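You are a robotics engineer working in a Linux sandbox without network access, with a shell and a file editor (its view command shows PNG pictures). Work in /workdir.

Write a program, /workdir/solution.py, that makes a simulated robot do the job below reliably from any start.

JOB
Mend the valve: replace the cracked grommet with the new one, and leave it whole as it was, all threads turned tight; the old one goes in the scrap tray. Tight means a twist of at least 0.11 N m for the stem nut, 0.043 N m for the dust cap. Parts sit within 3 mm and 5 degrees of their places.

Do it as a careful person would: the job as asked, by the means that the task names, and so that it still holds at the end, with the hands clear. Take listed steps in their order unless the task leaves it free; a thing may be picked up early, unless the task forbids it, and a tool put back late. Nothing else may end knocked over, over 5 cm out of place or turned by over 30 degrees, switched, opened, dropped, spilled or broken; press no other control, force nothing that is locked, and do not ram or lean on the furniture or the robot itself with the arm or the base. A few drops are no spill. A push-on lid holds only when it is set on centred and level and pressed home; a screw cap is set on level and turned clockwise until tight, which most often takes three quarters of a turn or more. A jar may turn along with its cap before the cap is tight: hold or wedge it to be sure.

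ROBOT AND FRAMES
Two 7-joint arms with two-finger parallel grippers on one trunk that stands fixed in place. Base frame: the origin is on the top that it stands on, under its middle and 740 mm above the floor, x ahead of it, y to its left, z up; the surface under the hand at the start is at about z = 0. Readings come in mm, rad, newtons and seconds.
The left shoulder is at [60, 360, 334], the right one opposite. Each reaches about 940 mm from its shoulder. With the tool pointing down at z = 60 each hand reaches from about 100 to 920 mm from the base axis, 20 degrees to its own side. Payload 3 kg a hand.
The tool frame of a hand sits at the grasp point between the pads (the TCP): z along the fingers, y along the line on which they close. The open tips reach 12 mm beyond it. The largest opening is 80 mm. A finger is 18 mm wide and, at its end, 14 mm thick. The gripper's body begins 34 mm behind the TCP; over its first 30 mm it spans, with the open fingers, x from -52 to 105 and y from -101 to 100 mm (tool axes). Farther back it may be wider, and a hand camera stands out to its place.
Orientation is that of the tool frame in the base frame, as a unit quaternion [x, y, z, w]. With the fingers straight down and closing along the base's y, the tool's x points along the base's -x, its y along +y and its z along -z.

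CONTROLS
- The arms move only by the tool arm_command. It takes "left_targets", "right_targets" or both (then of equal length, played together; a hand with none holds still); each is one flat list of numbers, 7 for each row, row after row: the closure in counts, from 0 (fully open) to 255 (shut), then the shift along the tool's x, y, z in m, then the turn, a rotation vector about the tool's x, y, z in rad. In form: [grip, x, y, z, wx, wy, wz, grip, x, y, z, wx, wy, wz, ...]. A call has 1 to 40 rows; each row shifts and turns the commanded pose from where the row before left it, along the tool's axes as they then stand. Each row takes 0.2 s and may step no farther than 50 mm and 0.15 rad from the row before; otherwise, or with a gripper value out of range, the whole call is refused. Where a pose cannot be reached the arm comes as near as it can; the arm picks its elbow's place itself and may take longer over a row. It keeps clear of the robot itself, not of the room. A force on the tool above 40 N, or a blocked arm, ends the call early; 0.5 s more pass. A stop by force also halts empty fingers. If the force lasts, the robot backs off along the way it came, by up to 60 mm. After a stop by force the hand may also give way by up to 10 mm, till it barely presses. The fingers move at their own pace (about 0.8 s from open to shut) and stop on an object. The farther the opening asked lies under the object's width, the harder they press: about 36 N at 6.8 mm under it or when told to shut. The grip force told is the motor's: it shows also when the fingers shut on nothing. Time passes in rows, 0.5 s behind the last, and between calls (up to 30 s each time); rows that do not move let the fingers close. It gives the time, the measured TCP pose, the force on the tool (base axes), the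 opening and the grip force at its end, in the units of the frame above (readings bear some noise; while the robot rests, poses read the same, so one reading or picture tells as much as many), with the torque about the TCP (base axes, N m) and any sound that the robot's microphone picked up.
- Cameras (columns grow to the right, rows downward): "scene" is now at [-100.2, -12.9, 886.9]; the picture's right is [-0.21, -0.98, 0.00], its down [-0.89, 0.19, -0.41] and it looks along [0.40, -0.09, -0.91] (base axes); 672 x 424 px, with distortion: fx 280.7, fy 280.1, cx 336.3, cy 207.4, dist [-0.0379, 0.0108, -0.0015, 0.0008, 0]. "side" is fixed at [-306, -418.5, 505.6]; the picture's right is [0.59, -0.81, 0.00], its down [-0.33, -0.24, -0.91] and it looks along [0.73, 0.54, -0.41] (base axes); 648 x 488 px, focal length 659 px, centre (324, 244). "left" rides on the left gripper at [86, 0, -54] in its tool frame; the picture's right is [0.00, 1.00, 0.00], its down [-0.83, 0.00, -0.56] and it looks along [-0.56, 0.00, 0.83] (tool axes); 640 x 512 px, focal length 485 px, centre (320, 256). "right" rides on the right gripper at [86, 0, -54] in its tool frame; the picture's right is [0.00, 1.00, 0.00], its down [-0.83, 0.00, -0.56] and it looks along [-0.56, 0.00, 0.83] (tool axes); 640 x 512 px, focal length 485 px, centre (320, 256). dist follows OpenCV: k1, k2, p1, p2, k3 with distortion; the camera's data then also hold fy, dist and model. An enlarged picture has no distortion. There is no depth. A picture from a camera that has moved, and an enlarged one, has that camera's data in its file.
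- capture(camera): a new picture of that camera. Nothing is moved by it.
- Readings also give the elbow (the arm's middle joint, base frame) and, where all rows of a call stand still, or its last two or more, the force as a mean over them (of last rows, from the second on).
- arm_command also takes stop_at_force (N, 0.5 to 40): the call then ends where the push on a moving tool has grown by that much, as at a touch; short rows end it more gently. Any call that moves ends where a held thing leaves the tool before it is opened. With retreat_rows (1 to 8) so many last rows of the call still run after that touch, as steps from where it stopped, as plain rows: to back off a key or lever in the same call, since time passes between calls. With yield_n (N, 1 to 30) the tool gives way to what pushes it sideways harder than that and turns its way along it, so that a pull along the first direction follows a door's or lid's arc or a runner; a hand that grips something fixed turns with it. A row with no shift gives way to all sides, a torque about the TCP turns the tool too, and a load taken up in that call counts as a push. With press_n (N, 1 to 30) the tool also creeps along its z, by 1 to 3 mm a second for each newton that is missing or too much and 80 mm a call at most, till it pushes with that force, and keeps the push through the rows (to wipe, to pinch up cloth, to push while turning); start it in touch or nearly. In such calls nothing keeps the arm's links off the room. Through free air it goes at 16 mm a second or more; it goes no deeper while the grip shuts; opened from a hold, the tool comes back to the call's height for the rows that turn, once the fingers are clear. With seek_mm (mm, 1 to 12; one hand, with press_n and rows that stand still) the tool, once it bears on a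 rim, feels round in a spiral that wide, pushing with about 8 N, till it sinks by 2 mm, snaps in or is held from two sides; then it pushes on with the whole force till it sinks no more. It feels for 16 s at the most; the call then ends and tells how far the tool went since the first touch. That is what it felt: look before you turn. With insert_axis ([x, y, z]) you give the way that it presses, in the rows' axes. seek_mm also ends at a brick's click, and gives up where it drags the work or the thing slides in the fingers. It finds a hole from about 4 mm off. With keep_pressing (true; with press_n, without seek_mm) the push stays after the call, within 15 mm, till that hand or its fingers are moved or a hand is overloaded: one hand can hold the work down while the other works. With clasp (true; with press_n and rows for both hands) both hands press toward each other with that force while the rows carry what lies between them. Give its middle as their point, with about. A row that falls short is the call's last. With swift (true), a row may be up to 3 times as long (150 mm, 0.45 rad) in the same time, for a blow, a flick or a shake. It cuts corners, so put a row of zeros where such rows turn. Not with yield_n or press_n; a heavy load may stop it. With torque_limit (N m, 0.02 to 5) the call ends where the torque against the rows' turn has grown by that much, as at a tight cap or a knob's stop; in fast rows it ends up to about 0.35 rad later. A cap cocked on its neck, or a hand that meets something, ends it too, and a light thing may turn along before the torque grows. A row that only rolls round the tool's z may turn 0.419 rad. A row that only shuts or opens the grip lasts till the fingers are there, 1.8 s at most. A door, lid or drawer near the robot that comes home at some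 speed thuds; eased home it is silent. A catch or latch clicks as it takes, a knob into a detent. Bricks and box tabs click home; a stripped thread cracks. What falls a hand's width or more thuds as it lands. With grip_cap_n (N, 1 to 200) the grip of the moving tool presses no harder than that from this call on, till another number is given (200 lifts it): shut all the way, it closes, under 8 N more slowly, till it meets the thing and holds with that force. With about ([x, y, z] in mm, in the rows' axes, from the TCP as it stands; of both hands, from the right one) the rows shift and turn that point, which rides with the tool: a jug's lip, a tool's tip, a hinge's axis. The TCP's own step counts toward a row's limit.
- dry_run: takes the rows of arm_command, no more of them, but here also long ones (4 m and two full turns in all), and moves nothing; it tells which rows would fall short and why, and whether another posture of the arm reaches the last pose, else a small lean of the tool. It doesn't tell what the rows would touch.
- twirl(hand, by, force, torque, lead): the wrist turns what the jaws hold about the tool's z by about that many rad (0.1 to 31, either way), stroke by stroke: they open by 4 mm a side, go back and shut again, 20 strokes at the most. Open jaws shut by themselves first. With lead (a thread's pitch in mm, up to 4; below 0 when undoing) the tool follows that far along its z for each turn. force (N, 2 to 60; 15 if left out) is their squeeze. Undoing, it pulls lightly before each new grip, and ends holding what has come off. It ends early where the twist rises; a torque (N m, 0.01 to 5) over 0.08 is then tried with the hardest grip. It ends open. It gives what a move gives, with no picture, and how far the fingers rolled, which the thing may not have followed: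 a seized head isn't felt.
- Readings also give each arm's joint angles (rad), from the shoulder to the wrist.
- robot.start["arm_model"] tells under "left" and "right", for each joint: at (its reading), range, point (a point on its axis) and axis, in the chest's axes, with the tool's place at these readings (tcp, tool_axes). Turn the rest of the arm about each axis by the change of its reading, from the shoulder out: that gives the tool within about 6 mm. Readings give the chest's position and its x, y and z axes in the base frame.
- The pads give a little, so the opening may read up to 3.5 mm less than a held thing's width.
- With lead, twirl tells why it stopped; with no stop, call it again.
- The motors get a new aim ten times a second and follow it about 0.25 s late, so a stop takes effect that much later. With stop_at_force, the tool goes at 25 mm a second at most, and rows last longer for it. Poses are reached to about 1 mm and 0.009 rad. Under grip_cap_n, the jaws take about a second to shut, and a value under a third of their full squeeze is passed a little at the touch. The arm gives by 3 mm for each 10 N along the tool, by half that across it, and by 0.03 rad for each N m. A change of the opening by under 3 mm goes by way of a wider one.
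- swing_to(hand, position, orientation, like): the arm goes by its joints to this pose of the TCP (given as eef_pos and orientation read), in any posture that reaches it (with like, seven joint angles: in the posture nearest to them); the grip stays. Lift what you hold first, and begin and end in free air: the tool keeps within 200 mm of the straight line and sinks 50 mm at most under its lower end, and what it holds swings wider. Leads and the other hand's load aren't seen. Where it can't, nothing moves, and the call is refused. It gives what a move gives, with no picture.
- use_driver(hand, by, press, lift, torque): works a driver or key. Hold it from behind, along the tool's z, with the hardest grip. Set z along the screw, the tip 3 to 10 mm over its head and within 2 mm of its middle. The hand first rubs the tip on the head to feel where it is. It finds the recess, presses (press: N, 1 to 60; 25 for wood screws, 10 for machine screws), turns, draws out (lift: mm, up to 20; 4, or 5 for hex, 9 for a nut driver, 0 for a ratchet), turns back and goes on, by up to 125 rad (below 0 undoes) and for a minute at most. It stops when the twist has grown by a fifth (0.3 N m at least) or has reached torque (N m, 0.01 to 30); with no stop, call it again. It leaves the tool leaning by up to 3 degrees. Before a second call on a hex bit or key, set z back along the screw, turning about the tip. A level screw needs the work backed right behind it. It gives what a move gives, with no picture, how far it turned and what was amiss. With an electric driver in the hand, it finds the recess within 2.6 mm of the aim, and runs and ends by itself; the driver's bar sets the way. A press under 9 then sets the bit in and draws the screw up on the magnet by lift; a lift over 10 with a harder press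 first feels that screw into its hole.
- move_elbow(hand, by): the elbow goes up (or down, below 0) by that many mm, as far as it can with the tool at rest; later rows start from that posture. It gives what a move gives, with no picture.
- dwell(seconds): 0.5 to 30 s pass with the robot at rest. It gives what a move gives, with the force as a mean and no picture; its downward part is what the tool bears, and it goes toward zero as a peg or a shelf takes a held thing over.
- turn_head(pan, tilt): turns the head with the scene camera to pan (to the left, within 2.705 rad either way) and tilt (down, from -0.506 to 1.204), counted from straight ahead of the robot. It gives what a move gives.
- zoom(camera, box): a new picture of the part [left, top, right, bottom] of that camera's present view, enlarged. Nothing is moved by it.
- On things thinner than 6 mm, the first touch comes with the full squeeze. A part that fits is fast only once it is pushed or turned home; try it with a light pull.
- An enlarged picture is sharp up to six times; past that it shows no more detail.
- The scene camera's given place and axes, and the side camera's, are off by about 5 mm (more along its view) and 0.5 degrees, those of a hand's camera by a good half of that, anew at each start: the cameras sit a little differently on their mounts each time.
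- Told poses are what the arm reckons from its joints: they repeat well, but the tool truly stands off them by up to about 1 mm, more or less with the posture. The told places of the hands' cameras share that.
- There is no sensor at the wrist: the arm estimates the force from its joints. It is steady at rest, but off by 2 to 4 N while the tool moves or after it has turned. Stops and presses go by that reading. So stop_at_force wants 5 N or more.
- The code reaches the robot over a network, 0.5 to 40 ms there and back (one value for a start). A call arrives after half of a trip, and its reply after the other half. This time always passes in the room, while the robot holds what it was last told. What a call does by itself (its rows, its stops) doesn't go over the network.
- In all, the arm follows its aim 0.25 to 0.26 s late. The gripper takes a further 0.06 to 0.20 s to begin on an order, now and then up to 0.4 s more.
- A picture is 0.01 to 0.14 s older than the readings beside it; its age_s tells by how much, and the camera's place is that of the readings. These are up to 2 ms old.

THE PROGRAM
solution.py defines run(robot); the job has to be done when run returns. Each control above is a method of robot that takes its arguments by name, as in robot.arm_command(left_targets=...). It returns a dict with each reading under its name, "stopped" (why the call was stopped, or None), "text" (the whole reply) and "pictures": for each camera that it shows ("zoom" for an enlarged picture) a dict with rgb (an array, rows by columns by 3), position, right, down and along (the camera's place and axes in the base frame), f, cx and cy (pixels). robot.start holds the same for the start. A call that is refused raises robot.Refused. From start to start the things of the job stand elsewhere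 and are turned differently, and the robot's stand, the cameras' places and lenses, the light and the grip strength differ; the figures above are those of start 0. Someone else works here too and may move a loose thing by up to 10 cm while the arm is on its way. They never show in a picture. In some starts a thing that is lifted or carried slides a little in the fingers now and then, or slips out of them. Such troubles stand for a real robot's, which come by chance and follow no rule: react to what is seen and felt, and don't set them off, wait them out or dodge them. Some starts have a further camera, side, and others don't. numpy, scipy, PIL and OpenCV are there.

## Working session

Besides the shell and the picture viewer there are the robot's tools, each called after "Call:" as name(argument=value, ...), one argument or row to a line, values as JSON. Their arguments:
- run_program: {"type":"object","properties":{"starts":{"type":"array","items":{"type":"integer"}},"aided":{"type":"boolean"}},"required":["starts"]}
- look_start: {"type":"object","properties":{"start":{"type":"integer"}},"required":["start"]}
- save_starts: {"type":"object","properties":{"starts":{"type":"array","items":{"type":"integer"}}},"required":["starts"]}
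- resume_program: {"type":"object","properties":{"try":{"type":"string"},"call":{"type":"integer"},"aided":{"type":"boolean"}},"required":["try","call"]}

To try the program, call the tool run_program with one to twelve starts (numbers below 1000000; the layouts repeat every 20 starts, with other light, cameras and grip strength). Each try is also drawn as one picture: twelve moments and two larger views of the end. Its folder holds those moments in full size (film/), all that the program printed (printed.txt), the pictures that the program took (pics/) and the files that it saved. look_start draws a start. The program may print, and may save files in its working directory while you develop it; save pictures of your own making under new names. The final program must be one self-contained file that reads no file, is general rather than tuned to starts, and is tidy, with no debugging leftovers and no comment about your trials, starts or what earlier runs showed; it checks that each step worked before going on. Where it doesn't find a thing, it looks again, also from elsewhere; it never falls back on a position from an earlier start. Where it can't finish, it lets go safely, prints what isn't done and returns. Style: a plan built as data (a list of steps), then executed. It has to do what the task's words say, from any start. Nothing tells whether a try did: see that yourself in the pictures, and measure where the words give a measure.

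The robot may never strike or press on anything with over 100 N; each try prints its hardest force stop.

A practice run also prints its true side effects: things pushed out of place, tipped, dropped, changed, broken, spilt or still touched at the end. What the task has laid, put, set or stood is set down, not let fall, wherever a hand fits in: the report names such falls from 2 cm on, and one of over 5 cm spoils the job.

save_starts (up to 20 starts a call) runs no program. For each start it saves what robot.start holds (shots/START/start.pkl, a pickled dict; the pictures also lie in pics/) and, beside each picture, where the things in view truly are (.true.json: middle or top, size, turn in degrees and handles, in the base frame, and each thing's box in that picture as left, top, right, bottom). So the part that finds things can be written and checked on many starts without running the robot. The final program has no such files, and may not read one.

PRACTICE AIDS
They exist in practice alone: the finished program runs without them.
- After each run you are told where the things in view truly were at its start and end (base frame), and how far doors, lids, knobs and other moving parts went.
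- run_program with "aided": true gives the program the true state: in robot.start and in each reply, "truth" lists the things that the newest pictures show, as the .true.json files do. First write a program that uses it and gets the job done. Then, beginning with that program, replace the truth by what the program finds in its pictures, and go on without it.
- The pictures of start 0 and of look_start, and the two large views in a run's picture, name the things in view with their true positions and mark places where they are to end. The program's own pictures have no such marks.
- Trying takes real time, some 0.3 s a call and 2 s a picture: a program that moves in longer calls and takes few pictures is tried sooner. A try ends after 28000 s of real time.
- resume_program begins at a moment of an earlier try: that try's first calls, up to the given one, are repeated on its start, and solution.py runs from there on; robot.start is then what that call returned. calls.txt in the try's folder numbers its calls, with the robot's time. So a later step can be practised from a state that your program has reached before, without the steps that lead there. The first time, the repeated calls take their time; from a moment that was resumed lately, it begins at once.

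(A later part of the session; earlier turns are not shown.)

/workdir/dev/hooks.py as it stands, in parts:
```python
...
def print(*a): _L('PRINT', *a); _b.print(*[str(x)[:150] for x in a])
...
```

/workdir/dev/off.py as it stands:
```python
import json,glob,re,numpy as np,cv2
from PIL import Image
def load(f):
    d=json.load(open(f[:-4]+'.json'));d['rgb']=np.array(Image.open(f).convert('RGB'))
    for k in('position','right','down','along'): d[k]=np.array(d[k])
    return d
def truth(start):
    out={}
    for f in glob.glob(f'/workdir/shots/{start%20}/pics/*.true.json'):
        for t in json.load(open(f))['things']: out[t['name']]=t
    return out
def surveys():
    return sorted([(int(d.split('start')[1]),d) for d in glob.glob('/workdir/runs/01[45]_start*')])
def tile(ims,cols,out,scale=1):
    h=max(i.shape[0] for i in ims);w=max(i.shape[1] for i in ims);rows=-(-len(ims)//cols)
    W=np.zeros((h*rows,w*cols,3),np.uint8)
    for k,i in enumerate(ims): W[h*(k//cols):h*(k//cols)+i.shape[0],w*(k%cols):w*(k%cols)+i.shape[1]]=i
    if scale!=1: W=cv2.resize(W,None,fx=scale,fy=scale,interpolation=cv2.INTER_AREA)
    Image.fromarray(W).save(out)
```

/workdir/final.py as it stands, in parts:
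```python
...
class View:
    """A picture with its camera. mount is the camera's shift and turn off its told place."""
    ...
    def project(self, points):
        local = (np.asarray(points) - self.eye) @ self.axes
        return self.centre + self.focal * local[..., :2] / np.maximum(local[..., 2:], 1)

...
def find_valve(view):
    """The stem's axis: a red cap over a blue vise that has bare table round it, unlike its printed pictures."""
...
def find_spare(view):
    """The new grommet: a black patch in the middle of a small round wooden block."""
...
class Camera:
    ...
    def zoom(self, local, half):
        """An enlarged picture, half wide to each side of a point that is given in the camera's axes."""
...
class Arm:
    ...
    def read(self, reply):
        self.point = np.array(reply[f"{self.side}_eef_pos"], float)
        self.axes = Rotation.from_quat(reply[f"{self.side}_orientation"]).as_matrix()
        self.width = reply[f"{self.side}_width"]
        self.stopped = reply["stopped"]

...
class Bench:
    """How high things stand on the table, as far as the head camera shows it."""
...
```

View /workdir/pics/a.png

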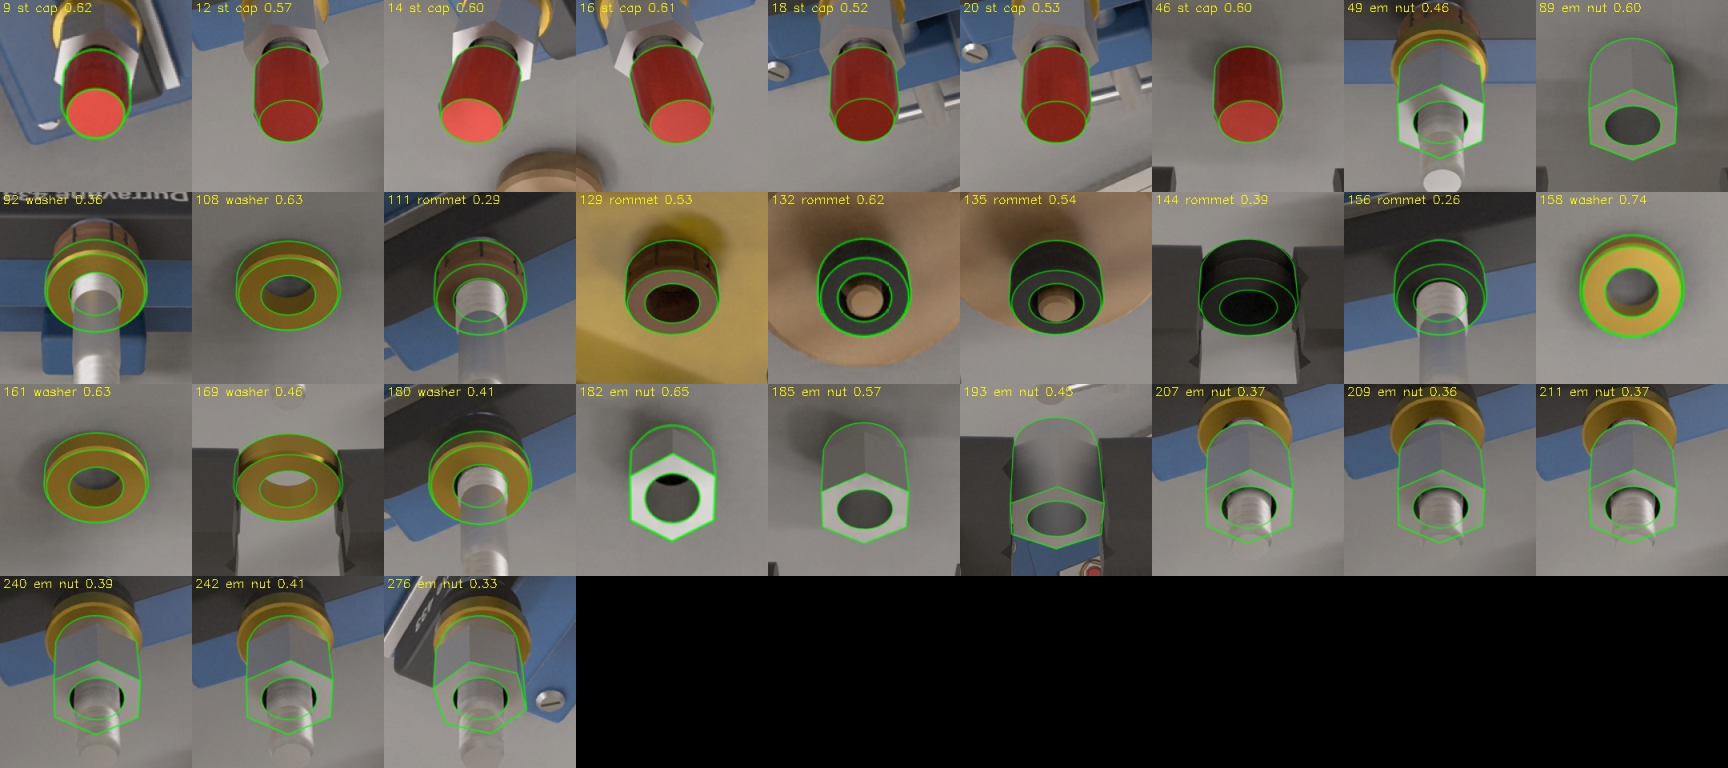

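```bash
cd /workdir && sed -n '/> take_off dust cap/,/> take_off stem nut/p;/> tighten stem nut/,$p' runs/016_start5/log.txt | sed 's/^ *//' | cut -c1-170; echo; sed -n '/> put_on stem nut/,$p' runs/016_start1/log.txt | sed 's/^ *//' | cut -c1-250; grep -E 'CAL|INHAND' runs/016_start1/log.txt
```

```text
> take_off dust cap
> grip_on_stem dust cap -90 24
> see_on_stem dust cap
#19 l t26 n1 [200.4  51.8 127.7] [-19.7   0.1  -0.2] w 79.9 ff 0.1 F [0 0 2] T 0.14   
REC 20 dust cap <[200.2   51.06  96.56] tilt 0.0 spin 0 s 0.53> true (200, 50, 97, -90, 0)
< see_on_stem <[200.03  51.12  96.74] tilt 0.0 spin 0 s 0.53>
#21 l t28 n8 [200.2  51.3 127.7] [159.    0.    0.1] w 23.8 ff 0.0 F [0 0 3] T 0.42   
> close_on dust cap [200.04  51.16 103.24] -200.62 24
#22 l t29 n1 [200.2  51.3 118.3] [159.5   0.    0. ] w 23.8 ff 0.0 F [1 1 4] T 0.33   
#23 l t30 n3 [200.2  51.4 106. ] [159.6   0.    0. ] w 23.8 ff 0.1 F [2 1 5] T 0.4   
#24 l t31 n3 [200.2  51.5 103.5] [159.5   0.    0.1] w 23.8 ff 0.1 F [2 1 5] T 0.39   
#25 l t33 n1 [199.9  50.6 104. ] [159.    0.2   0.3] w 11.2 ff 19.8 F [ 1 -2  4] T 0.33   
#26 l t35 n9 [200.1  50.4 104.4] [-20.6  -0.1   0. ] w 11.2 ff 19.9 F [ 1 -6 -7] T 0.24   {'dust cap': (200, 50, 97, 91, 0)}
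#27 l t39 n11 [199.7  50.6 103.9] [159.5  -0.1   0.2] w 11.2 ff 20.1 F [2 1 4] T 0.12   {'dust cap': (200, 50, 97, 92, 0)}
#28 l t41 n9 [200.3  50.3 104.4] [-20.6   0.1  -0.2] w 11.2 ff 20.8 F [ 1 -6 -6] T 0.28   {'dust cap': (200, 50, 97, -89, 0)}
#29 l t45 n11 [199.7  50.5 104.2] [159.1  -0.1   0. ] w 11.2 ff 20.4 F [1 0 4] T 0.22   {'dust cap': (200, 50, 97, -88, 0)}
#30 l t48 n9 [200.2  50.5 105. ] [-20.4  -0.1   0.1] w 11.2 ff 21.0 F [ 7 -5 -8] T -0.04   {'dust cap': (200, 50, 98, 92, 0)}
#31 l t51 n11 [199.8  50.7 105. ] [159.5   0.1   0.3] w 11.2 ff 20.9 F [1 1 4] T 0.31   
#32 l t54 n9 [200.5  50.4 105.5] [-20.2  -0.4  -0.2] w 11.2 ff 21.0 F [ 6 -5 -7] T 0.19   {'dust cap': (200, 50, 98, -88, 0)}
#33 l t58 n11 [199.7  50.7 104.9] [159.4   0.1   0.1] w 11.2 ff 19.7 F [1 0 3] T 0.3   
#34 l t60 n9 [200.3  50.5 105.6] [-20.3  -0.2   0. ] w 11.5 ff 20.5 F [ 5 -4 -6] T 0.03   {'dust cap': (200, 50, 99, 92, 0)}
#35 l t64 n11 [199.6  50.6 106. ] [159.3  -0.1   0.1] w 11.2 ff 20.5 F [1 1 3] T 0.22   
#36 l t66 n9 [199.9  50.7 108.1] [-20.7  -0.3   0.1] w 11.5 ff 21.0 F [ 6 -5 -4] T 0.01   {'dust cap': (200, 50, 101, -89, 0)}
#37 l t67 n2 [199.3  51.7 117.2] [-20.8   0.1  -0.2] w 11.2 ff 20.6 F [1 0 1] T -0.02   {'dust cap': (199, 51, 110, -89, 0)}
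> park dust cap
> roomiest dust cap generator 25
< roomiest ([ 335. -210.   13.] -180.00)
> set_down dust cap [ 335. -210.   13.] -180.00
#38 l t69 n1 [199.3  51.7 128.3] [-20.8   0.3   0.2] w 11.2 ff 19.8 F [2 1 0] T 0.13   {'dust cap': (199, 51, 121, -89, 0)}
#39 l t73 n20 [ 336.4 -210.2  127.6] [-179.9    0.2    0.3] w 11.2 ff 20.0 F [0 2 3] T 0.28   {'dust cap': (337, -211, 121, 112, 0)}
#40 l t75 n4 [ 333.8 -209.6   33.7] [-179.8   -0.2   -0.1] w 11.2 ff 20.1 F [1 2 5] T 0.37   {'dust cap': (334, -210, 27, 112, 0)}
#41 l t76 n4 [ 335.5 -209.4   17.2] [179.7   0.3  -0.2] w 11.2 ff 20.1 F [1 1 5] T 0.22   {'dust cap': (336, -210, 10, 112, 0)}
#42 l t79 n17 [ 335.4 -209.9   13.4] [179.7  -0.3  -0.2] w 11.2 ff 20.0 F [ 0 -1 -1] T 0.03 STOP stopped in row 13 (left hand): the force on the tool changed by as much a
#43 l t80 n1 [ 335.2 -209.3   14.4] [179.7  -0.2  -0.1] w 11.2 ff 19.8 F [ 0  0 -3] T 0.03   {'dust cap': (335, -210, 8, 112, 0)}
> let_go dust cap
#44 l t81 n1 [ 335.1 -209.2   14.2] [179.7  -0.3  -0.2] w 24.5 ff 0.1 F [ 0 -1 -3] T 0.03   {'dust cap': (335, -210, 7, 112, 0)}
#45 l t82 n3 [ 335.5 -209.6   39.4] [179.8   0.2   0.3] w 24.5 ff 0.1 F [ 1 -1 -3] T -0.01   
> see_loose dust cap 6
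REC 46 dust cap <[ 335.91 -208.53    6.5 ] tilt 0.0 spin 0 s 0.60> true (335, -210, 7, 112, 0)
< see_loose <[ 335.91 -208.53    6.5 ] tilt 0.0 spin 0 s 0.60>
> take_off stem nut
> tighten stem nut
> grip_on_stem stem nut 90 30
> see_on_stem stem nut
#241 l t405 n1 [200.3  52.  127.9] [158.8  -0.1   0.2] w 26.6 ff 0.0 F [ 1 -1  0] T 0.0   
REC 242 stem nut <[200.82  50.49  79.51] tilt 0.0 spin 39 s 0.41> true (200, 50, 78, 69, 0)
< see_on_stem <[199.92  50.79  78.35] tilt 0.0 spin 39 s 0.41>
#243 l t408 n8 [199.9  51.8 127.5] [-20.9  -0.2   0. ] w 26.6 ff 0.1 F [ 0 -1 -1] T 0.01   
> close_on stem nut [200.04  51.16  85.85] -21.42 30
#244 l t409 n2 [199.9  50.7 101.2] [-22.    0.    0.1] w 26.6 ff 0.0 F [ 0 -1 -2] T -0.05   
#245 l t410 n3 [200.5  51.   88.5] [-21.6   0.5  -0.1] w 26.6 ff 0.0 F [1 0 0] T 0.06   
#246 l t411 n3 [199.9  51.7  86.3] [-21.   -0.3  -0.4] w 26.6 ff 0.1 F [ 1 -1 -1] T 0.01   
#247 l t412 n1 [200.   51.5  86.3] [-21.6  -0.1   0.1] w 26.6 ff 0.1 F [ 0  0 -1] T -0.02   
#248 l t413 n1 [199.4  49.8  85.3] [-21.6  -0.2   0. ] w 14.8 ff 31.5 F [-1 -4 -1] T 0.01   {'stem nut': (200, 50, 78, 68, 0)}
#249 l t414 n1 [199.5  49.9  85.3] [-31.3   0.    0.1] w 14.8 ff 31.1 F [-2 -3  0] T 0.18   {'stem nut': (200, 50, 78, 59, 0)}
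#250 l t414 n1 [199.6  50.   85.2] [-41.8   0.    0. ] w 14.8 ff 31.3 F [-3 -4  0] T 0.09   {'stem nut': (200, 50, 78, 48, 0)}
#251 l t415 n1 [199.6  50.1  85.2] [-51.4  -0.   -0.1] w 14.8 ff 31.5 F [ 0 -4  0] T 0.1   {'stem nut': (200, 50, 78, 38, 0)}
#252 l t416 n1 [199.7  50.1  85.2] [-61.7   0.    0.3] w 14.8 ff 30.5 F [ 3 -3  0] T 0.1   {'stem nut': (200, 50, 78, 28, 0)}
#253 l t417 n1 [199.8  50.2  85.2] [-71.4  -0.    0.2] w 14.8 ff 31.3 F [ 5 -5  0] T 0.04   {'stem nut': (200, 50, 78, 18, 0)}
#254 l t418 n1 [199.9  50.3  85.1] [-81.8  -0.2  -0. ] w 14.8 ff 31.6 F [ 3 -4 -2] T -0.01   {'stem nut': (200, 50, 78, 8, 0)}
#255 l t418 n1 [200.   50.5  85.1] [-91.5   0.    0.2] w 14.8 ff 31.3 F [ 2 -5  0] T 0.02   {'stem nut': (200, 50, 78, -2, 0)}
#256 l t419 n1 [200.1  50.5  85.1] [-101.8    0.     0.2] w 14.8 ff 30.5 F [ 4 -5  1] T 0.0   {'stem nut': (200, 50, 78, -12, 0)}
#257 l t420 n1 [200.2  50.5  85.1] [-111.6   -0.1    0.1] w 14.8 ff 31.0 F [ 3 -4  0] T 0.07   {'stem nut': (200, 50, 78, -22, 0)}
#258 l t421 n1 [200.3  50.5  85. ] [-121.7    0.3    0. ] w 14.8 ff 30.6 F [ 3 -5  1] T 0.06   {'stem nut': (200, 50, 78, -32, 0)}
#259 l t421 n1 [200.4  50.4  85. ] [-131.6    0.2    0.1] w 14.8 ff 31.1 F [ 2 -5  1] T -0.1   {'stem nut': (200, 50, 78, -42, 0)}
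#260 l t422 n1 [200.5  50.4  85. ] [-141.5    0.1    0.1] w 14.8 ff 30.5 F [ 2 -5  1] T -0.02   {'stem nut': (200, 50, 78, -52, 0)}
#261 l t423 n1 [200.5  50.2  85.1] [-151.8    0.2    0.1] w 14.8 ff 30.4 F [ 6 -6 -4] T 0.0   {'stem nut': (200, 50, 78, -62, 0)}
#262 l t424 n1 [200.5  50.1  85.2] [-161.7    0.5   -0. ] w 14.8 ff 31.3 F [ 5 -4 -1] T 0.08   {'stem nut': (200, 50, 78, -72, 0)}
#263 l t424 n1 [200.5  50.1  85.2] [-171.5    0.5    0. ] w 14.8 ff 30.7 F [ 6 -6 -3] T 0.03   {'stem nut': (200, 50, 78, -82, 0)}
#264 l t425 n1 [200.5  49.9  85.2] [178.4   0.5  -0.1] w 14.8 ff 31.0 F [ 8 -9 -9] T 0.06   {'stem nut': (200, 50, 78, -92, 0)}
#265 l t426 n1 [200.5  49.9  85.2] [168.7   0.2  -0. ] w 14.8 ff 30.6 F [ 7 -9 -8] T 0.03   {'stem nut': (200, 50, 78, -101, 0)}
#266 l t427 n1 [200.4  49.8  85.3] [158.7   0.5  -0.1] w 14.8 ff 31.4 F [  7  -9 -11] T 0.16   {'new grommet': (200, 50, 62, -78, 0), 'stem nut': (200, 50, 78, -111, 0)}
#267 l t430 n11 [199.   50.   84.8] [-21.7  -0.2   0. ] w 14.8 ff 31.1 F [-1 -3 -2] T -0.03   {'new grommet': (200, 50, 62, -79, 0), 'stem nut': (200, 50, 78, -112, 0)}
#268 l t431 n1 [199.1  50.1  84.8] [-31.3  -0.3  -0. ] w 14.8 ff 31.0 F [-1 -3  0] T 0.18   {'seat washer': (201, 50, 68, 171, 0), 'stem nut': (200, 50, 78, -121, 0)}
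#269 l t432 n1 [199.2  50.2  84.7] [-41.   -0.   -0.1] w 14.8 ff 31.0 F [-3 -4 -1] T 0.11   {'stem nut': (200, 50, 78, -130, 0)}
#270 l t432 n1 [199.4  50.2  84.7] [-51.1   0.1  -0. ] w 14.8 ff 31.2 F [-3 -5 -1] T 0.2   {'stem nut': (200, 50, 78, -138, 0)}
#271 l t433 n1 [199.4  50.8  85. ] [-61.1   0.2   0.1] w 15.8 ff 30.3 F [-2 -2 -1] T 0.13   {'seat washer': (201, 50, 68, 170, 0), 'stem nut': (200, 50, 78, -139, 0)}
> let_go stem nut
#272 l t434 n1 [200.3  50.9  84.9] [-61.8   0.2   0.1] w 26.6 ff 0.1 F [-1 -1 -2] T -0.15   
#273 l t436 n3 [199.4  51.2 109.8] [-61.8  -0.4  -0. ] w 26.6 ff 0.1 F [ 1 -1 -2] T -0.16   
> gap stem nut
> see_on_stem stem nut
#274 l t436 n1 [199.5  51.1 128.2] [-61.7   0.1   0.2] w 26.6 ff 0.0 F [ 1 -1 -2] T -0.08   
#275 l t437 n1 [200.4  51.2 127.8] [-61.8   0.1   0.1] w 26.6 ff 0.1 F [ 0 -1 -1] T 0.02   
REC 276 stem nut <[199.63  50.75  78.48] tilt 0.0 spin 11 s 0.33> true (200, 50, 78, -139, 0)
< see_on_stem <[199.55  50.89  78.67] tilt 0.0 spin 11 s 0.33>
< gap 1.17
!! the stem nut jams over its seat
PRINT not done: tighten the stem nut jams over its seat

> put_on stem nut
> take_loose stem nut
> roomiest stem nut list
< roomiest ([ 401.11 -170.7    15.  ] 149.52)
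#185 r t304 n9 [ 399.9 -169.3  128. ] [149.3  -0.1   0. ] w 27.0 ff 0.0 F [ 2 -1 -2] T -0.17   
> see_loose stem nut 30
REC 186 stem nut <[ 401.12 -171.13    7.5 ] tilt 0.0 spin 29 s 0.54> true (401, -171, 8, 60, 0)
< see_loose <[ 401.12 -171.13    7.5 ] tilt 0.0 spin 29 s 0.54>
> roomiest stem nut list
< roomiest ([ 401.12 -171.13   15.  ] 149.41)
#187 r t306 n1 [ 401.8 -172.3  128.1] [149.7  -0.3  -0.1] w 27.0 ff 0.3 F [ 1 -1 -2] T -0.14   
#188 r t307 n3 [ 401.8 -171.2   41.8] [149.3   0.5  -0. ] w 27.0 ff 0.0 F [ 0 -1 -2] T -0.12   
> see_loose stem nut 6
REC 189 stem nut <[ 400.92 -170.43    7.5 ] tilt 0.0 spin 30 s 0.51> true (401, -171, 8, 60, 0)
< see_loose <[ 400.92 -170.43    7.5 ] tilt 0.0 spin 30 s 0.51>
> close_on stem nut [ 400.92 -170.43   15.  ] 149.66 15
#190 r t308 n1 [ 400.5 -170.7   30.5] [149.8  -0.1   0. ] w 27.0 ff 0.1 F [1 0 0] T -0.03   
#191 r t309 n3 [ 400.7 -170.5   18.3] [149.8  -0.1   0. ] w 27.0 ff 0.0 F [1 1 1] T -0.14   
#192 r t310 n4 [ 401.  -170.3   14.2] [149.3  -0.1   0. ] w 27.0 ff 0.0 F [ 0  1 -1] T -0.17   
#193 r t311 n1 [ 400.8 -170.    15.4] [149.9   0.4  -0.1] w 27.0 ff 0.1 F [ 1  1 -3] T -0.17   
#194 r t312 n1 [ 400.8 -170.    15.4] [149.9   0.4  -0.1] w 14.8 ff 15.4 F [ 1  1 -2] T -0.16   {'stem nut': (401, -170, 8, 60, 0)}
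#195 r t314 n3 [ 400.8 -170.7   30.3] [149.9  -0.1   0. ] w 14.8 ff 15.4 F [ 1  0 -4] T -0.17   {'stem nut': (401, -171, 23, 60, 1)}
#196 r t315 n4 [ 400.1 -171.   128.3] [150.   -0.1   0. ] w 14.8 ff 15.9 F [ 1  0 -4] T -0.14   {'stem nut': (400, -171, 121, 60, 1)}
#197 r t317 n9 [251.8 151.7 127.7] [-155.5    0.    -0.2] w 14.8 ff 15.3 F [ 1 -2 -2] T -0.01   {'stem nut': (252, 151, 119, 114, 0)}
#198 r t318 n1 [249.6 150.3 127.9] [-155.6    0.    -0.2] w 14.8 ff 15.2 F [ 2  0 -2] T -0.08   {'stem nut': (250, 150, 119, 114, 0)}
> see_in_hand stem nut
REC 199 stem nut <[251.91 151.51 120.4 ] tilt 0.8 spin -158 s 0.34> true (250, 150, 119, 114, 0)
< see_in_hand <[251.91 151.51 120.4 ] tilt 0.8 spin -158 s 0.34>
INHAND stem nut [ 2.59 -0.12  0.  ] tilt 0.8 s 0.34
#200 r t319 n2 [247.5 149.2 119.8] [-155.    -0.3    0.2] w 14.8 ff 15.4 F [1 1 0] T -0.16   {'stem nut': (248, 149, 111, 115, 1)}
#201 r t320 n1 [247.8 150.  119. ] [-155.6    0.4    0.2] w 14.8 ff 15.1 F [ 1 -1 -1] T -0.19   {'stem nut': (248, 150, 110, 114, 1)}
#202 r t320 n1 [247.5 149.  119. ] [-155.2   -0.1    0.1] w 14.8 ff 15.5 F [ 1  0 -1] T -0.21   {'stem nut': (248, 149, 110, 115, 1)}
#203 r t323 n8 [248.2 150.  114.8] [-155.2   -0.1    0.1] w 14.8 ff 15.3 F [1 1 0] T 0.1 STOP stopped in row 8 (right hand): the force on the tool changed by as much as was asked; the commanded pose now l  {'stem nut': (249, 150, 106, 115, 1)}
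#204 r t324 n3 [248.2 149.5 113.1] [-155.6    0.4   -0.3] w 14.8 ff 15.4 F [4 2 1] T 0.01   {'stem nut': (249, 149, 104, 114, 0)}
#205 r t326 n10 [248.2 149.6 100.7] [-155.3    0.1   -0.1] w 14.8 ff 15.0 F [ 5  4 -1] T 0.02 STOP stopped in row 9 (right hand): the force on the tool changed by as much as was asked; the commanded pose now l  {'stem nut': (249, 149, 92, 115, 1)}
#206 r t328 n4 [248.  149.6  98.9] [-155.3    0.4   -0. ] w 14.8 ff 15.2 F [ 4  3 -2] T -0.07 STOP stopped in row 4 (right hand): the force on the tool changed by as much as was asked; the commanded pose now l  {'stem nut': (249, 149, 90, 114, 2)}
!! the stem nut does not slide down the stem
PRINT not done: put_on the stem nut does not slide down the stem
CAL right [249.75 150.58  96.5 ] [-3.43  0.36 -1.25 -0.08  0.05  0.28]
  INHAND new grommet [-0.77 -0.44  0.  ] tilt 0.6 s 0.45
  INHAND seat washer [-0.01 -0.25  0.  ] tilt 0.2 s 0.43
  INHAND stem nut [ 2.59 -0.12  0.  ] tilt 0.8 s 0.34
```

```bash
cd /workdir && ls runs/016_start1/pics | head -14 | tr '\n' ' '; cat > dev/t5.py <<'E'
import sys;sys.path.insert(0,'dev')
from off import *
exec(open('final.py').read())
ims=[]
for d in sys.argv[1:]:
    f=sorted(glob.glob(d+'/pics/*zoom.png'))[0]
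    v=View(load(f));V=find_valve(v);G=find_spare(v);B=Bench(v,V,G)
    m=v.rgb.copy()
    for p in B.free: cv2.circle(m,tuple(int(x) for x in v.project(p)),0,(0,255,0))
    for p in B.tops: cv2.circle(m,tuple(int(x) for x in v.project(p*[1,1,0])),1,[int(x) for x in cv2.applyColorMap(np.uint8([[min(255,p[2]*2)]]),cv2.COLORMAP_JET)[0,0,::-1]])
    ims.append(m)
tile(ims,min(len(ims),3),'pics/a.png',1 if len(ims)<3 else .9)
E
python3 dev/t5.py runs/016_start*
```

```text
000_left.json 000_left.png 000_right.json 000_right.png 000_scene.json 000_scene.png 000_side.json 000_side.png 006_zoom.json 006_zoom.png 008_zoom.json 008_zoom.png 012_zoom.json 012_zoom.png 
```

View /workdir/pics/a.png

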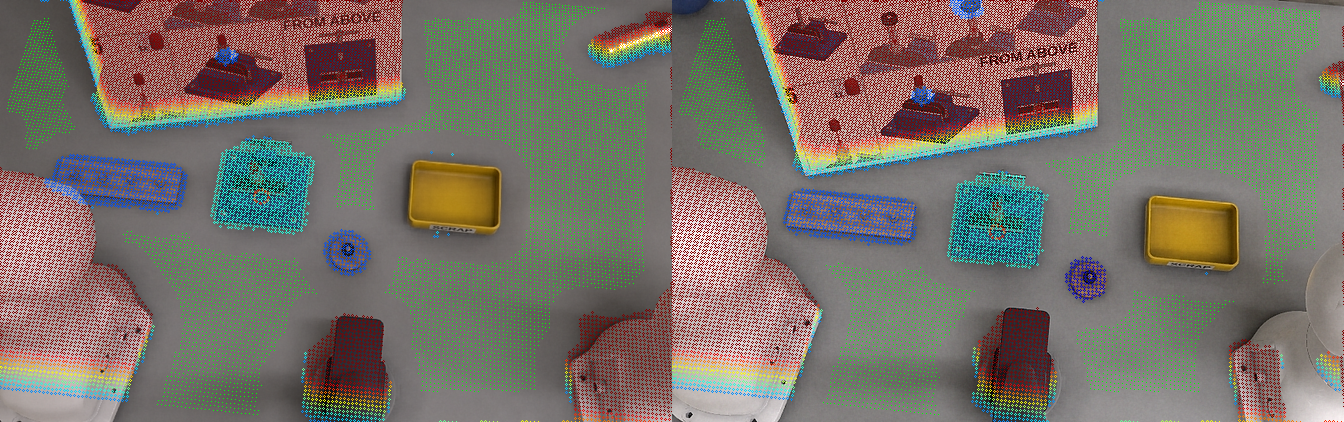

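```bash
cd /workdir && cat > dev/t6.py <<'E'
import sys;sys.path.insert(0,'dev')
from off import *
exec(open('final.py').read())
np.set_printoptions(precision=2,suppress=True,linewidth=200)
d=sys.argv[1];side=sys.argv[2]
poses={}
for l in open(d+'/log.txt'):
    m=re.match(r'\s*#(\d+) . t\d+ n(\d+) \[(.*?)\] \[(.*?)\]',l)
    if m: poses[int(m[1])]=(np.array(m[3].split(),float),np.array(m[4].split(),float),m[2])
c0=load(d+f'/pics/000_{side}.png');A0=np.array([c0['right'],c0['down'],c0['along']]).T
LA=np.diag([-1.,1,-1]).T@A0
print(LA)
for f in sorted(glob.glob(d+'/pics/*zoom.png'))[1:]:
    n=int(f.split('/')[-1][:3]);c=load(f);k=max(k for k in poses if k<n);p,e,rows=poses[k]
    R=Rotation.from_euler('ZYX',e,degrees=True).as_matrix()@np.diag([-1.,1,-1])
    A=np.array([c['right'],c['down'],c['along']]).T
    R2=A@LA.T
    print(n,rows,p,e,'lens',(c['position']-p)@R,'tcp diff',c['position']-R2@[86.2,0,-53.5]-p,'rot',Rotation.from_matrix(R2@R.T).as_rotvec(degrees=True),c['age_s'])
E
python3 dev/t6.py runs/016_start5 left
```

```text
[[ 0.   -0.83 -0.56]
 [ 1.    0.   -0.  ]
 [ 0.   -0.56  0.83]]
11 12 [202.6  49.3 200.2] [159.8   0.1  -0.1] lens [ -0.95 -91.56 -53.64] tcp diff [1.79 4.86 0.45] rot [-0.04  0.23 90.79] 0.028
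14 12 [232.5  36.5 135.3] [-109.4    0.1    0.3] lens [  4.12  53.25 -53.31] tcp diff [-30.39  14.98   0.79] rot [ -0.21   0.58 -90.16] 0.016
17 2 [170.7  62.7 135.2] [-109.8   -0.     0.3] lens [ 83.37  66.24 -53.55] tcp diff [ 61.85 -25.31   0.46] rot [-0.04 -0.    0.34] 0.041
19 12 [202.2  49.6 134.8] [-19.5   0.4   0.1] lens [ 34.35  88.84 -53.91] tcp diff [-31.51  13.79   0.93] rot [ -0.36  -0.49 -90.45] 0.041
21 1 [200.4  51.8 127.7] [-19.7   0.1  -0.2] lens [ 83.58  -1.42 -61.35] tcp diff [ 2.08 -1.65  7.69] rot [ 0.45 -0.05  0.09] 0.033
24 3 [200.2  51.4 106. ] [159.6   0.    0. ] lens [-86.18  -0.49 -75.8 ] tcp diff [ 0.47  1.08 22.36] rot [  -0.05   -0.31 -179.42] 0.042
58 9 [199.7  50.6  86.7] [ 0.1  0.  -0.1] lens [-221.55 -260.2    -6.45] tcp diff [ 135.89 -259.59  -46.73] rot [ -0.13   0.66 179.56] 0.031
62 9 [199.9  50.4  87.5] [ 0.2 -0.1 -0. ] lens [-86.37  -0.   -94.45] tcp diff [ 0.11  0.44 40.94] rot [ -0.32   0.17 179.63] 0.034
114 3 [200.1  51.6  85.3] [-111.1    0.3    0.1] lens [-200.5   205.28   -9.99] tcp diff [ 205.19 -260.92  -44.68] rot [ -0.07   0.16 111.19] 0.018
117 1 [199.6  51.   69.9] [-110.4    0.1    0.1] lens [ -28.67  -80.29 -112.29] tcp diff [ 0.82  1.13 58.81] rot [ -0.38   0.07 110.57] 0.028
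135 2 [143.3 -77.   54.8] [165.5  -0.3   0. ] lens [328.33 167.99 -38.02] tcp diff [ 201.24 -201.4   -16.72] rot [ -0.2    0.1  -15.83] 0.015
139 3 [143.8 -76.5  28.6] [164.9  -0.3   0. ] lens [ 102.8  -116.2  -154.14] tcp diff [ 56.04 128.56  99.78] rot [ -0.25  -0.45 -15.22] 0.037
159 10 [ 343.2 -279.2  128. ] [150.2  -0.   -0.1] lens [-100.8   -77.96   32.84] tcp diff [-123.05   74.28  -86.26] rot [ 0.14 -0.05 60.28] 0.044
162 3 [ 343.1 -279.2   37.3] [150.2   0.1  -0. ] lens [-193.82 -102.04 -145.44] tcp diff [-200.89  206.78   91.29] rot [-0.12 -0.07 15.07] 0.04
165 4 [ 342.8 -278.8   11.7] [150.2   0.1  -0. ] lens [-190.    -99.44  -96.63] tcp diff [-199.43  202.58   43.48] rot [ 0.14  0.54 15.19] 0.035
175 15 [200.4  50.   79.4] [150.1   0.4  -0.1] lens [  82.22  -23.16 -103.69] tcp diff [-1.06  0.98 50.41] rot [-0.14  0.2  15.22] 0.031
188 3 [ 406.2 -209.2   18. ] [-179.2   -0.     0.1] lens [-119.65 -240.71 -163.82] tcp diff [-206.46  261.4   110.13] rot [  0.06   0.14 -15.67] 0.04
190 1 [ 406.  -208.7   14.9] [-179.5   -0.1   -0.3] lens [  10.42  112.12 -167.41] tcp diff [-63.07 -69.76 113.51] rot [ -0.25   0.11 -30.47] 0.021
193 20 [200.1  50.7 127.5] [-20.4  -0.1   0.2] lens [-333.58 -272.72   35.83] tcp diff [ 143.01 -328.88  -89.78] rot [ -0.31  -0.13 170.49] 0.04
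202 11 [200.4  50.3  92.5] [-20.7   0.1  -0.4] lens [-84.37 -14.12 -90.05] tcp diff [-0.72  0.65 37.08] rot [  0.7   -0.19 170.99] 0.021
214 2 [200.4  50.9 105. ] [-21.4   0.    0. ] lens [-84.84 -11.75 -77.4 ] tcp diff [-0.21  0.49 23.71] rot [ -0.04   0.39 171.76] 0.041
216 4 [200.7  51.2  89.7] [-21.4   0.1   0.1] lens [-363.57 -135.37  -91.27] tcp diff [ 202.55 -259.83   37.65] rot [  -0.74    0.58 -157.86] 0.021
219 1 [199.3  50.3  90.4] [-21.    0.1  -0.1] lens [-365.13 -136.42   -6.3 ] tcp diff [ 205.69 -259.32  -47.4 ] rot [  -0.37   -0.23 -158.33] 0.018
228 8 [200.2  49.7  88.6] [159.   -0.1   0. ] lens [-87.25  -0.85 -92.65] tcp diff [-0.1   1.93 39.48] rot [   0.15    0.33 -179.53] 0.014
243 1 [200.3  52.  127.9] [158.8  -0.1   0.2] lens [ 85.61  -0.34 -54.35] tcp diff [-0.43 -0.09  0.53] rot [-0.2  -0.16  0.3 ] 0.033
245 2 [199.9  50.7 101.2] [-22.    0.    0.1] lens [-86.08   2.78 -80.5 ] tcp diff [ 0.24  1.14 27.18] rot [  -0.02    0.43 -178.92] 0.036
247 3 [199.9  51.7  86.3] [-21.   -0.3  -0.4] lens [-86.95  -0.69 -95.94] tcp diff [ 0.15 -0.12 43.02] rot [   0.16   -0.55 -179.91] 0.039
279 1 [200.4  51.2 127.8] [-61.8   0.1   0.1] lens [-65.45  56.52 -53.22] tcp diff [0.12 0.63 0.37] rot [  -0.24    0.78 -139.55] 0.03
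281 1 [200.4  51.2 127.8] [-61.8   0.1   0.1] lens [-63.99  56.96 -53.81] tcp diff [-0.11  1.68  0.59] rot [  -0.39    0.12 -139.57] 0.033
317 1 [200.4  51.2 127.8] [-61.8   0.1   0.1] lens [ 86.8    0.06 -54.05] tcp diff [-0.21  0.54  0.6 ] rot [ 0.03 -0.13 -0.08] 0.026
```

```bash
cd /workdir && python3 - <<'E'
s=open('dev/t6.py').read()
s=s.replace("for f in sorted(glob.glob(d+'/pics/*zoom.png'))[1:]:\n    n=int(f.split('/')[-1][:3]);","ns=[int(x) for x in re.findall(r'REC (\\d+)',open(d+'/log.txt').read())]\nfor f,n in zip(sorted(glob.glob(d+'/pics/*zoom.png'))[1:],ns):\n    ").replace('86.2,0,-53.5','86.2,0,-53.6').replace("'lens',(c['position']-p)@R,","")
open('dev/t6.py','w').write(s)
E
python3 dev/t6.py runs/016_start5 left; head -30 runs/016_start5/calls.txt | cut -c1-120
```

```text
[[ 0.   -0.83 -0.56]
 [ 1.    0.   -0.  ]
 [ 0.   -0.56  0.83]]
9 5 [204.5  53.3 200.4] [-109.3    0.    -0.3] tcp diff [-0.11  0.86  0.15] rot [-0.14 -0.11 -0.11] 0.028
12 2 [202.1  50.4 135.2] [160.5  -0.4   0.2] tcp diff [0.01 1.08 0.79] rot [-0.03  0.07 -0.06] 0.016
14 12 [232.5  36.5 135.3] [-109.4    0.1    0.3] tcp diff [0.05 0.89 0.26] rot [-0.14  0.03 -0.06] 0.041
16 2 [170.7  62.7 135.2] [-109.8   -0.     0.3] tcp diff [-0.01  0.69  0.43] rot [-0.1  -0.03 -0.15] 0.041
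18 12 [202.2  49.6 134.8] [-19.5   0.4   0.1] tcp diff [0.28 0.55 0.49] rot [ 0.06 -0.23 -0.11] 0.033
20 1 [200.4  51.8 127.7] [-19.7   0.1  -0.2] tcp diff [0.27 0.68 0.56] rot [-0.05 -0.13 -0.12] 0.042
46 3 [ 335.5 -209.6   39.4] [179.8   0.2   0.3] tcp diff [0.09 0.61 0.47] rot [-0.02  0.11 -0.14] 0.031
49 8 [200.5  50.1 128.3] [179.9   0.2   0.1] tcp diff [-0.49  0.74  0.04] rot [-0.01  0.09 -0.07] 0.034
89 3 [ 405.1 -209.7   39.9] [ 0.2  0.3 -0.1] tcp diff [0.19 0.38 0.62] rot [ 0.05  0.02 -0.12] 0.018
92 9 [200.6  51.6 128.2] [ 0.3 -0.1 -0.3] tcp diff [-0.18  0.53  0.41] rot [ 0.17 -0.04 -0.13] 0.028
108 3 [ 344.5 -279.3   37.5] [149.8  -0.2   0.1] tcp diff [0.04 0.9  0.48] rot [-0.05  0.16 -0.13] 0.015
111 10 [199.8  51.1 127.9] [149.7   0.4   0. ] tcp diff [0.04 0.96 0.38] rot [ 0.05  0.19 -0.02] 0.037
129 3 [ 220.3 -205.6   41.2] [-149.4    0.1   -0.3] tcp diff [-0.15  0.68  0.44] rot [-0.08  0.01 -0.12] 0.044
132 6 [142.1 -72.9 127.6] [165.3   0.5   0.1] tcp diff [0.11 0.48 0.89] rot [ 0.09  0.28 -0.03] 0.04
135 2 [143.3 -77.   54.8] [165.5  -0.3   0. ] tcp diff [0.07 0.78 0.28] rot [-0.03  0.17 -0.11] 0.035
144 4 [199.4  50.1 129.1] [165.4   0.4   0.1] tcp diff [-0.06  0.88  0.61] rot [ 0.03  0.13 -0.07] 0.031
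156 1 [199.6  51.4 127.7] [165.3  -0.1   0. ] tcp diff [0.14 0.8  0.33] rot [-0.04  0.06 -0.17] 0.04
158 10 [ 343.2 -279.2  128. ] [150.2  -0.   -0.1] tcp diff [-0.27  0.74  0.31] rot [ 0.01  0.15 -0.17] 0.021
161 3 [ 343.1 -279.2   37.3] [150.2   0.1  -0. ] tcp diff [0.01 1.02 0.32] rot [-0.01  0.06 -0.11] 0.04
169 9 [199.6  50.2 128.9] [150.5  -0.2  -0.4] tcp diff [0.08 0.75 0.58] rot [ 0.01  0.2  -0.21] 0.021
180 1 [200.3  50.8 128. ] [150.5   0.2   0.2] tcp diff [-0.11  0.59  0.61] rot [ 0.01  0.07 -0.14] 0.041
182 9 [ 403.4 -209.3  126.8] [-179.1   -0.5   -0.3] tcp diff [-0.15  0.67  0.45] rot [-0.09 -0.01 -0.16] 0.021
185 3 [ 404.8 -209.9   42.6] [-179.2   -0.     0.1] tcp diff [0.19 0.88 0.3 ] rot [-0.01  0.13 -0.13] 0.018
193 20 [200.1  50.7 127.5] [-20.4  -0.1   0.2] tcp diff [-0.    0.93  0.48] rot [ 0.02 -0.03 -0.13] 0.014
207 1 [199.8  51.  127.7] [159.3   0.2   0.3] tcp diff [0.07 0.91 0.63] rot [ 0.    0.09 -0.2 ] 0.033
209 1 [200.   50.9 127.7] [159.2  -0.   -0.2] tcp diff [0.14 0.94 0.58] rot [-0.01  0.12 -0.12] 0.036
211 1 [199.9  50.8 128.8] [159.2  -0.   -0.2] tcp diff [0.15 0.78 0.42] rot [-0.06  0.11 -0.11] 0.039
240 1 [200.2  50.9 127.9] [158.8  -0.3  -0.3] tcp diff [0.32 0.93 0.17] rot [-0.02  0.15 -0.15] 0.03
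242 1 [200.3  52.  127.9] [158.8  -0.1   0.2] tcp diff [-0.01  0.88  0.39] rot [ 0.    0.1  -0.17] 0.033
276 1 [200.4  51.2 127.8] [-61.8   0.1   0.1] tcp diff [-0.21  0.54  0.5 ] rot [ 0.03 -0.13 -0.08] 0.026
1 1.3 s arm_command
2 3.4 s arm_command
3 4.8 s arm_command
4 6.8 s arm_command
5 8.1 s turn_head
6 8.1 s zoom
7 11.5 s arm_command
8 13.3 s arm_command
9 13.3 s zoom
10 16.4 s arm_command
11 17.4 s arm_command
12 17.4 s zoom
13 20.6 s arm_command
14 20.7 s zoom
15 21.8 s arm_command
16 21.8 s zoom
17 24.9 s arm_command
18 25.0 s zoom
19 26.0 s arm_command
20 26.0 s zoom
21 28.3 s arm_command
22 29.0 s arm_command
23 30.2 s arm_command
24 31.3 s arm_command
25 32.9 s arm_command
26 35.2 s arm_command
27 39.0 s arm_command
28 41.3 s arm_command
29 45.3 s arm_command
30 47.6 s arm_command
```

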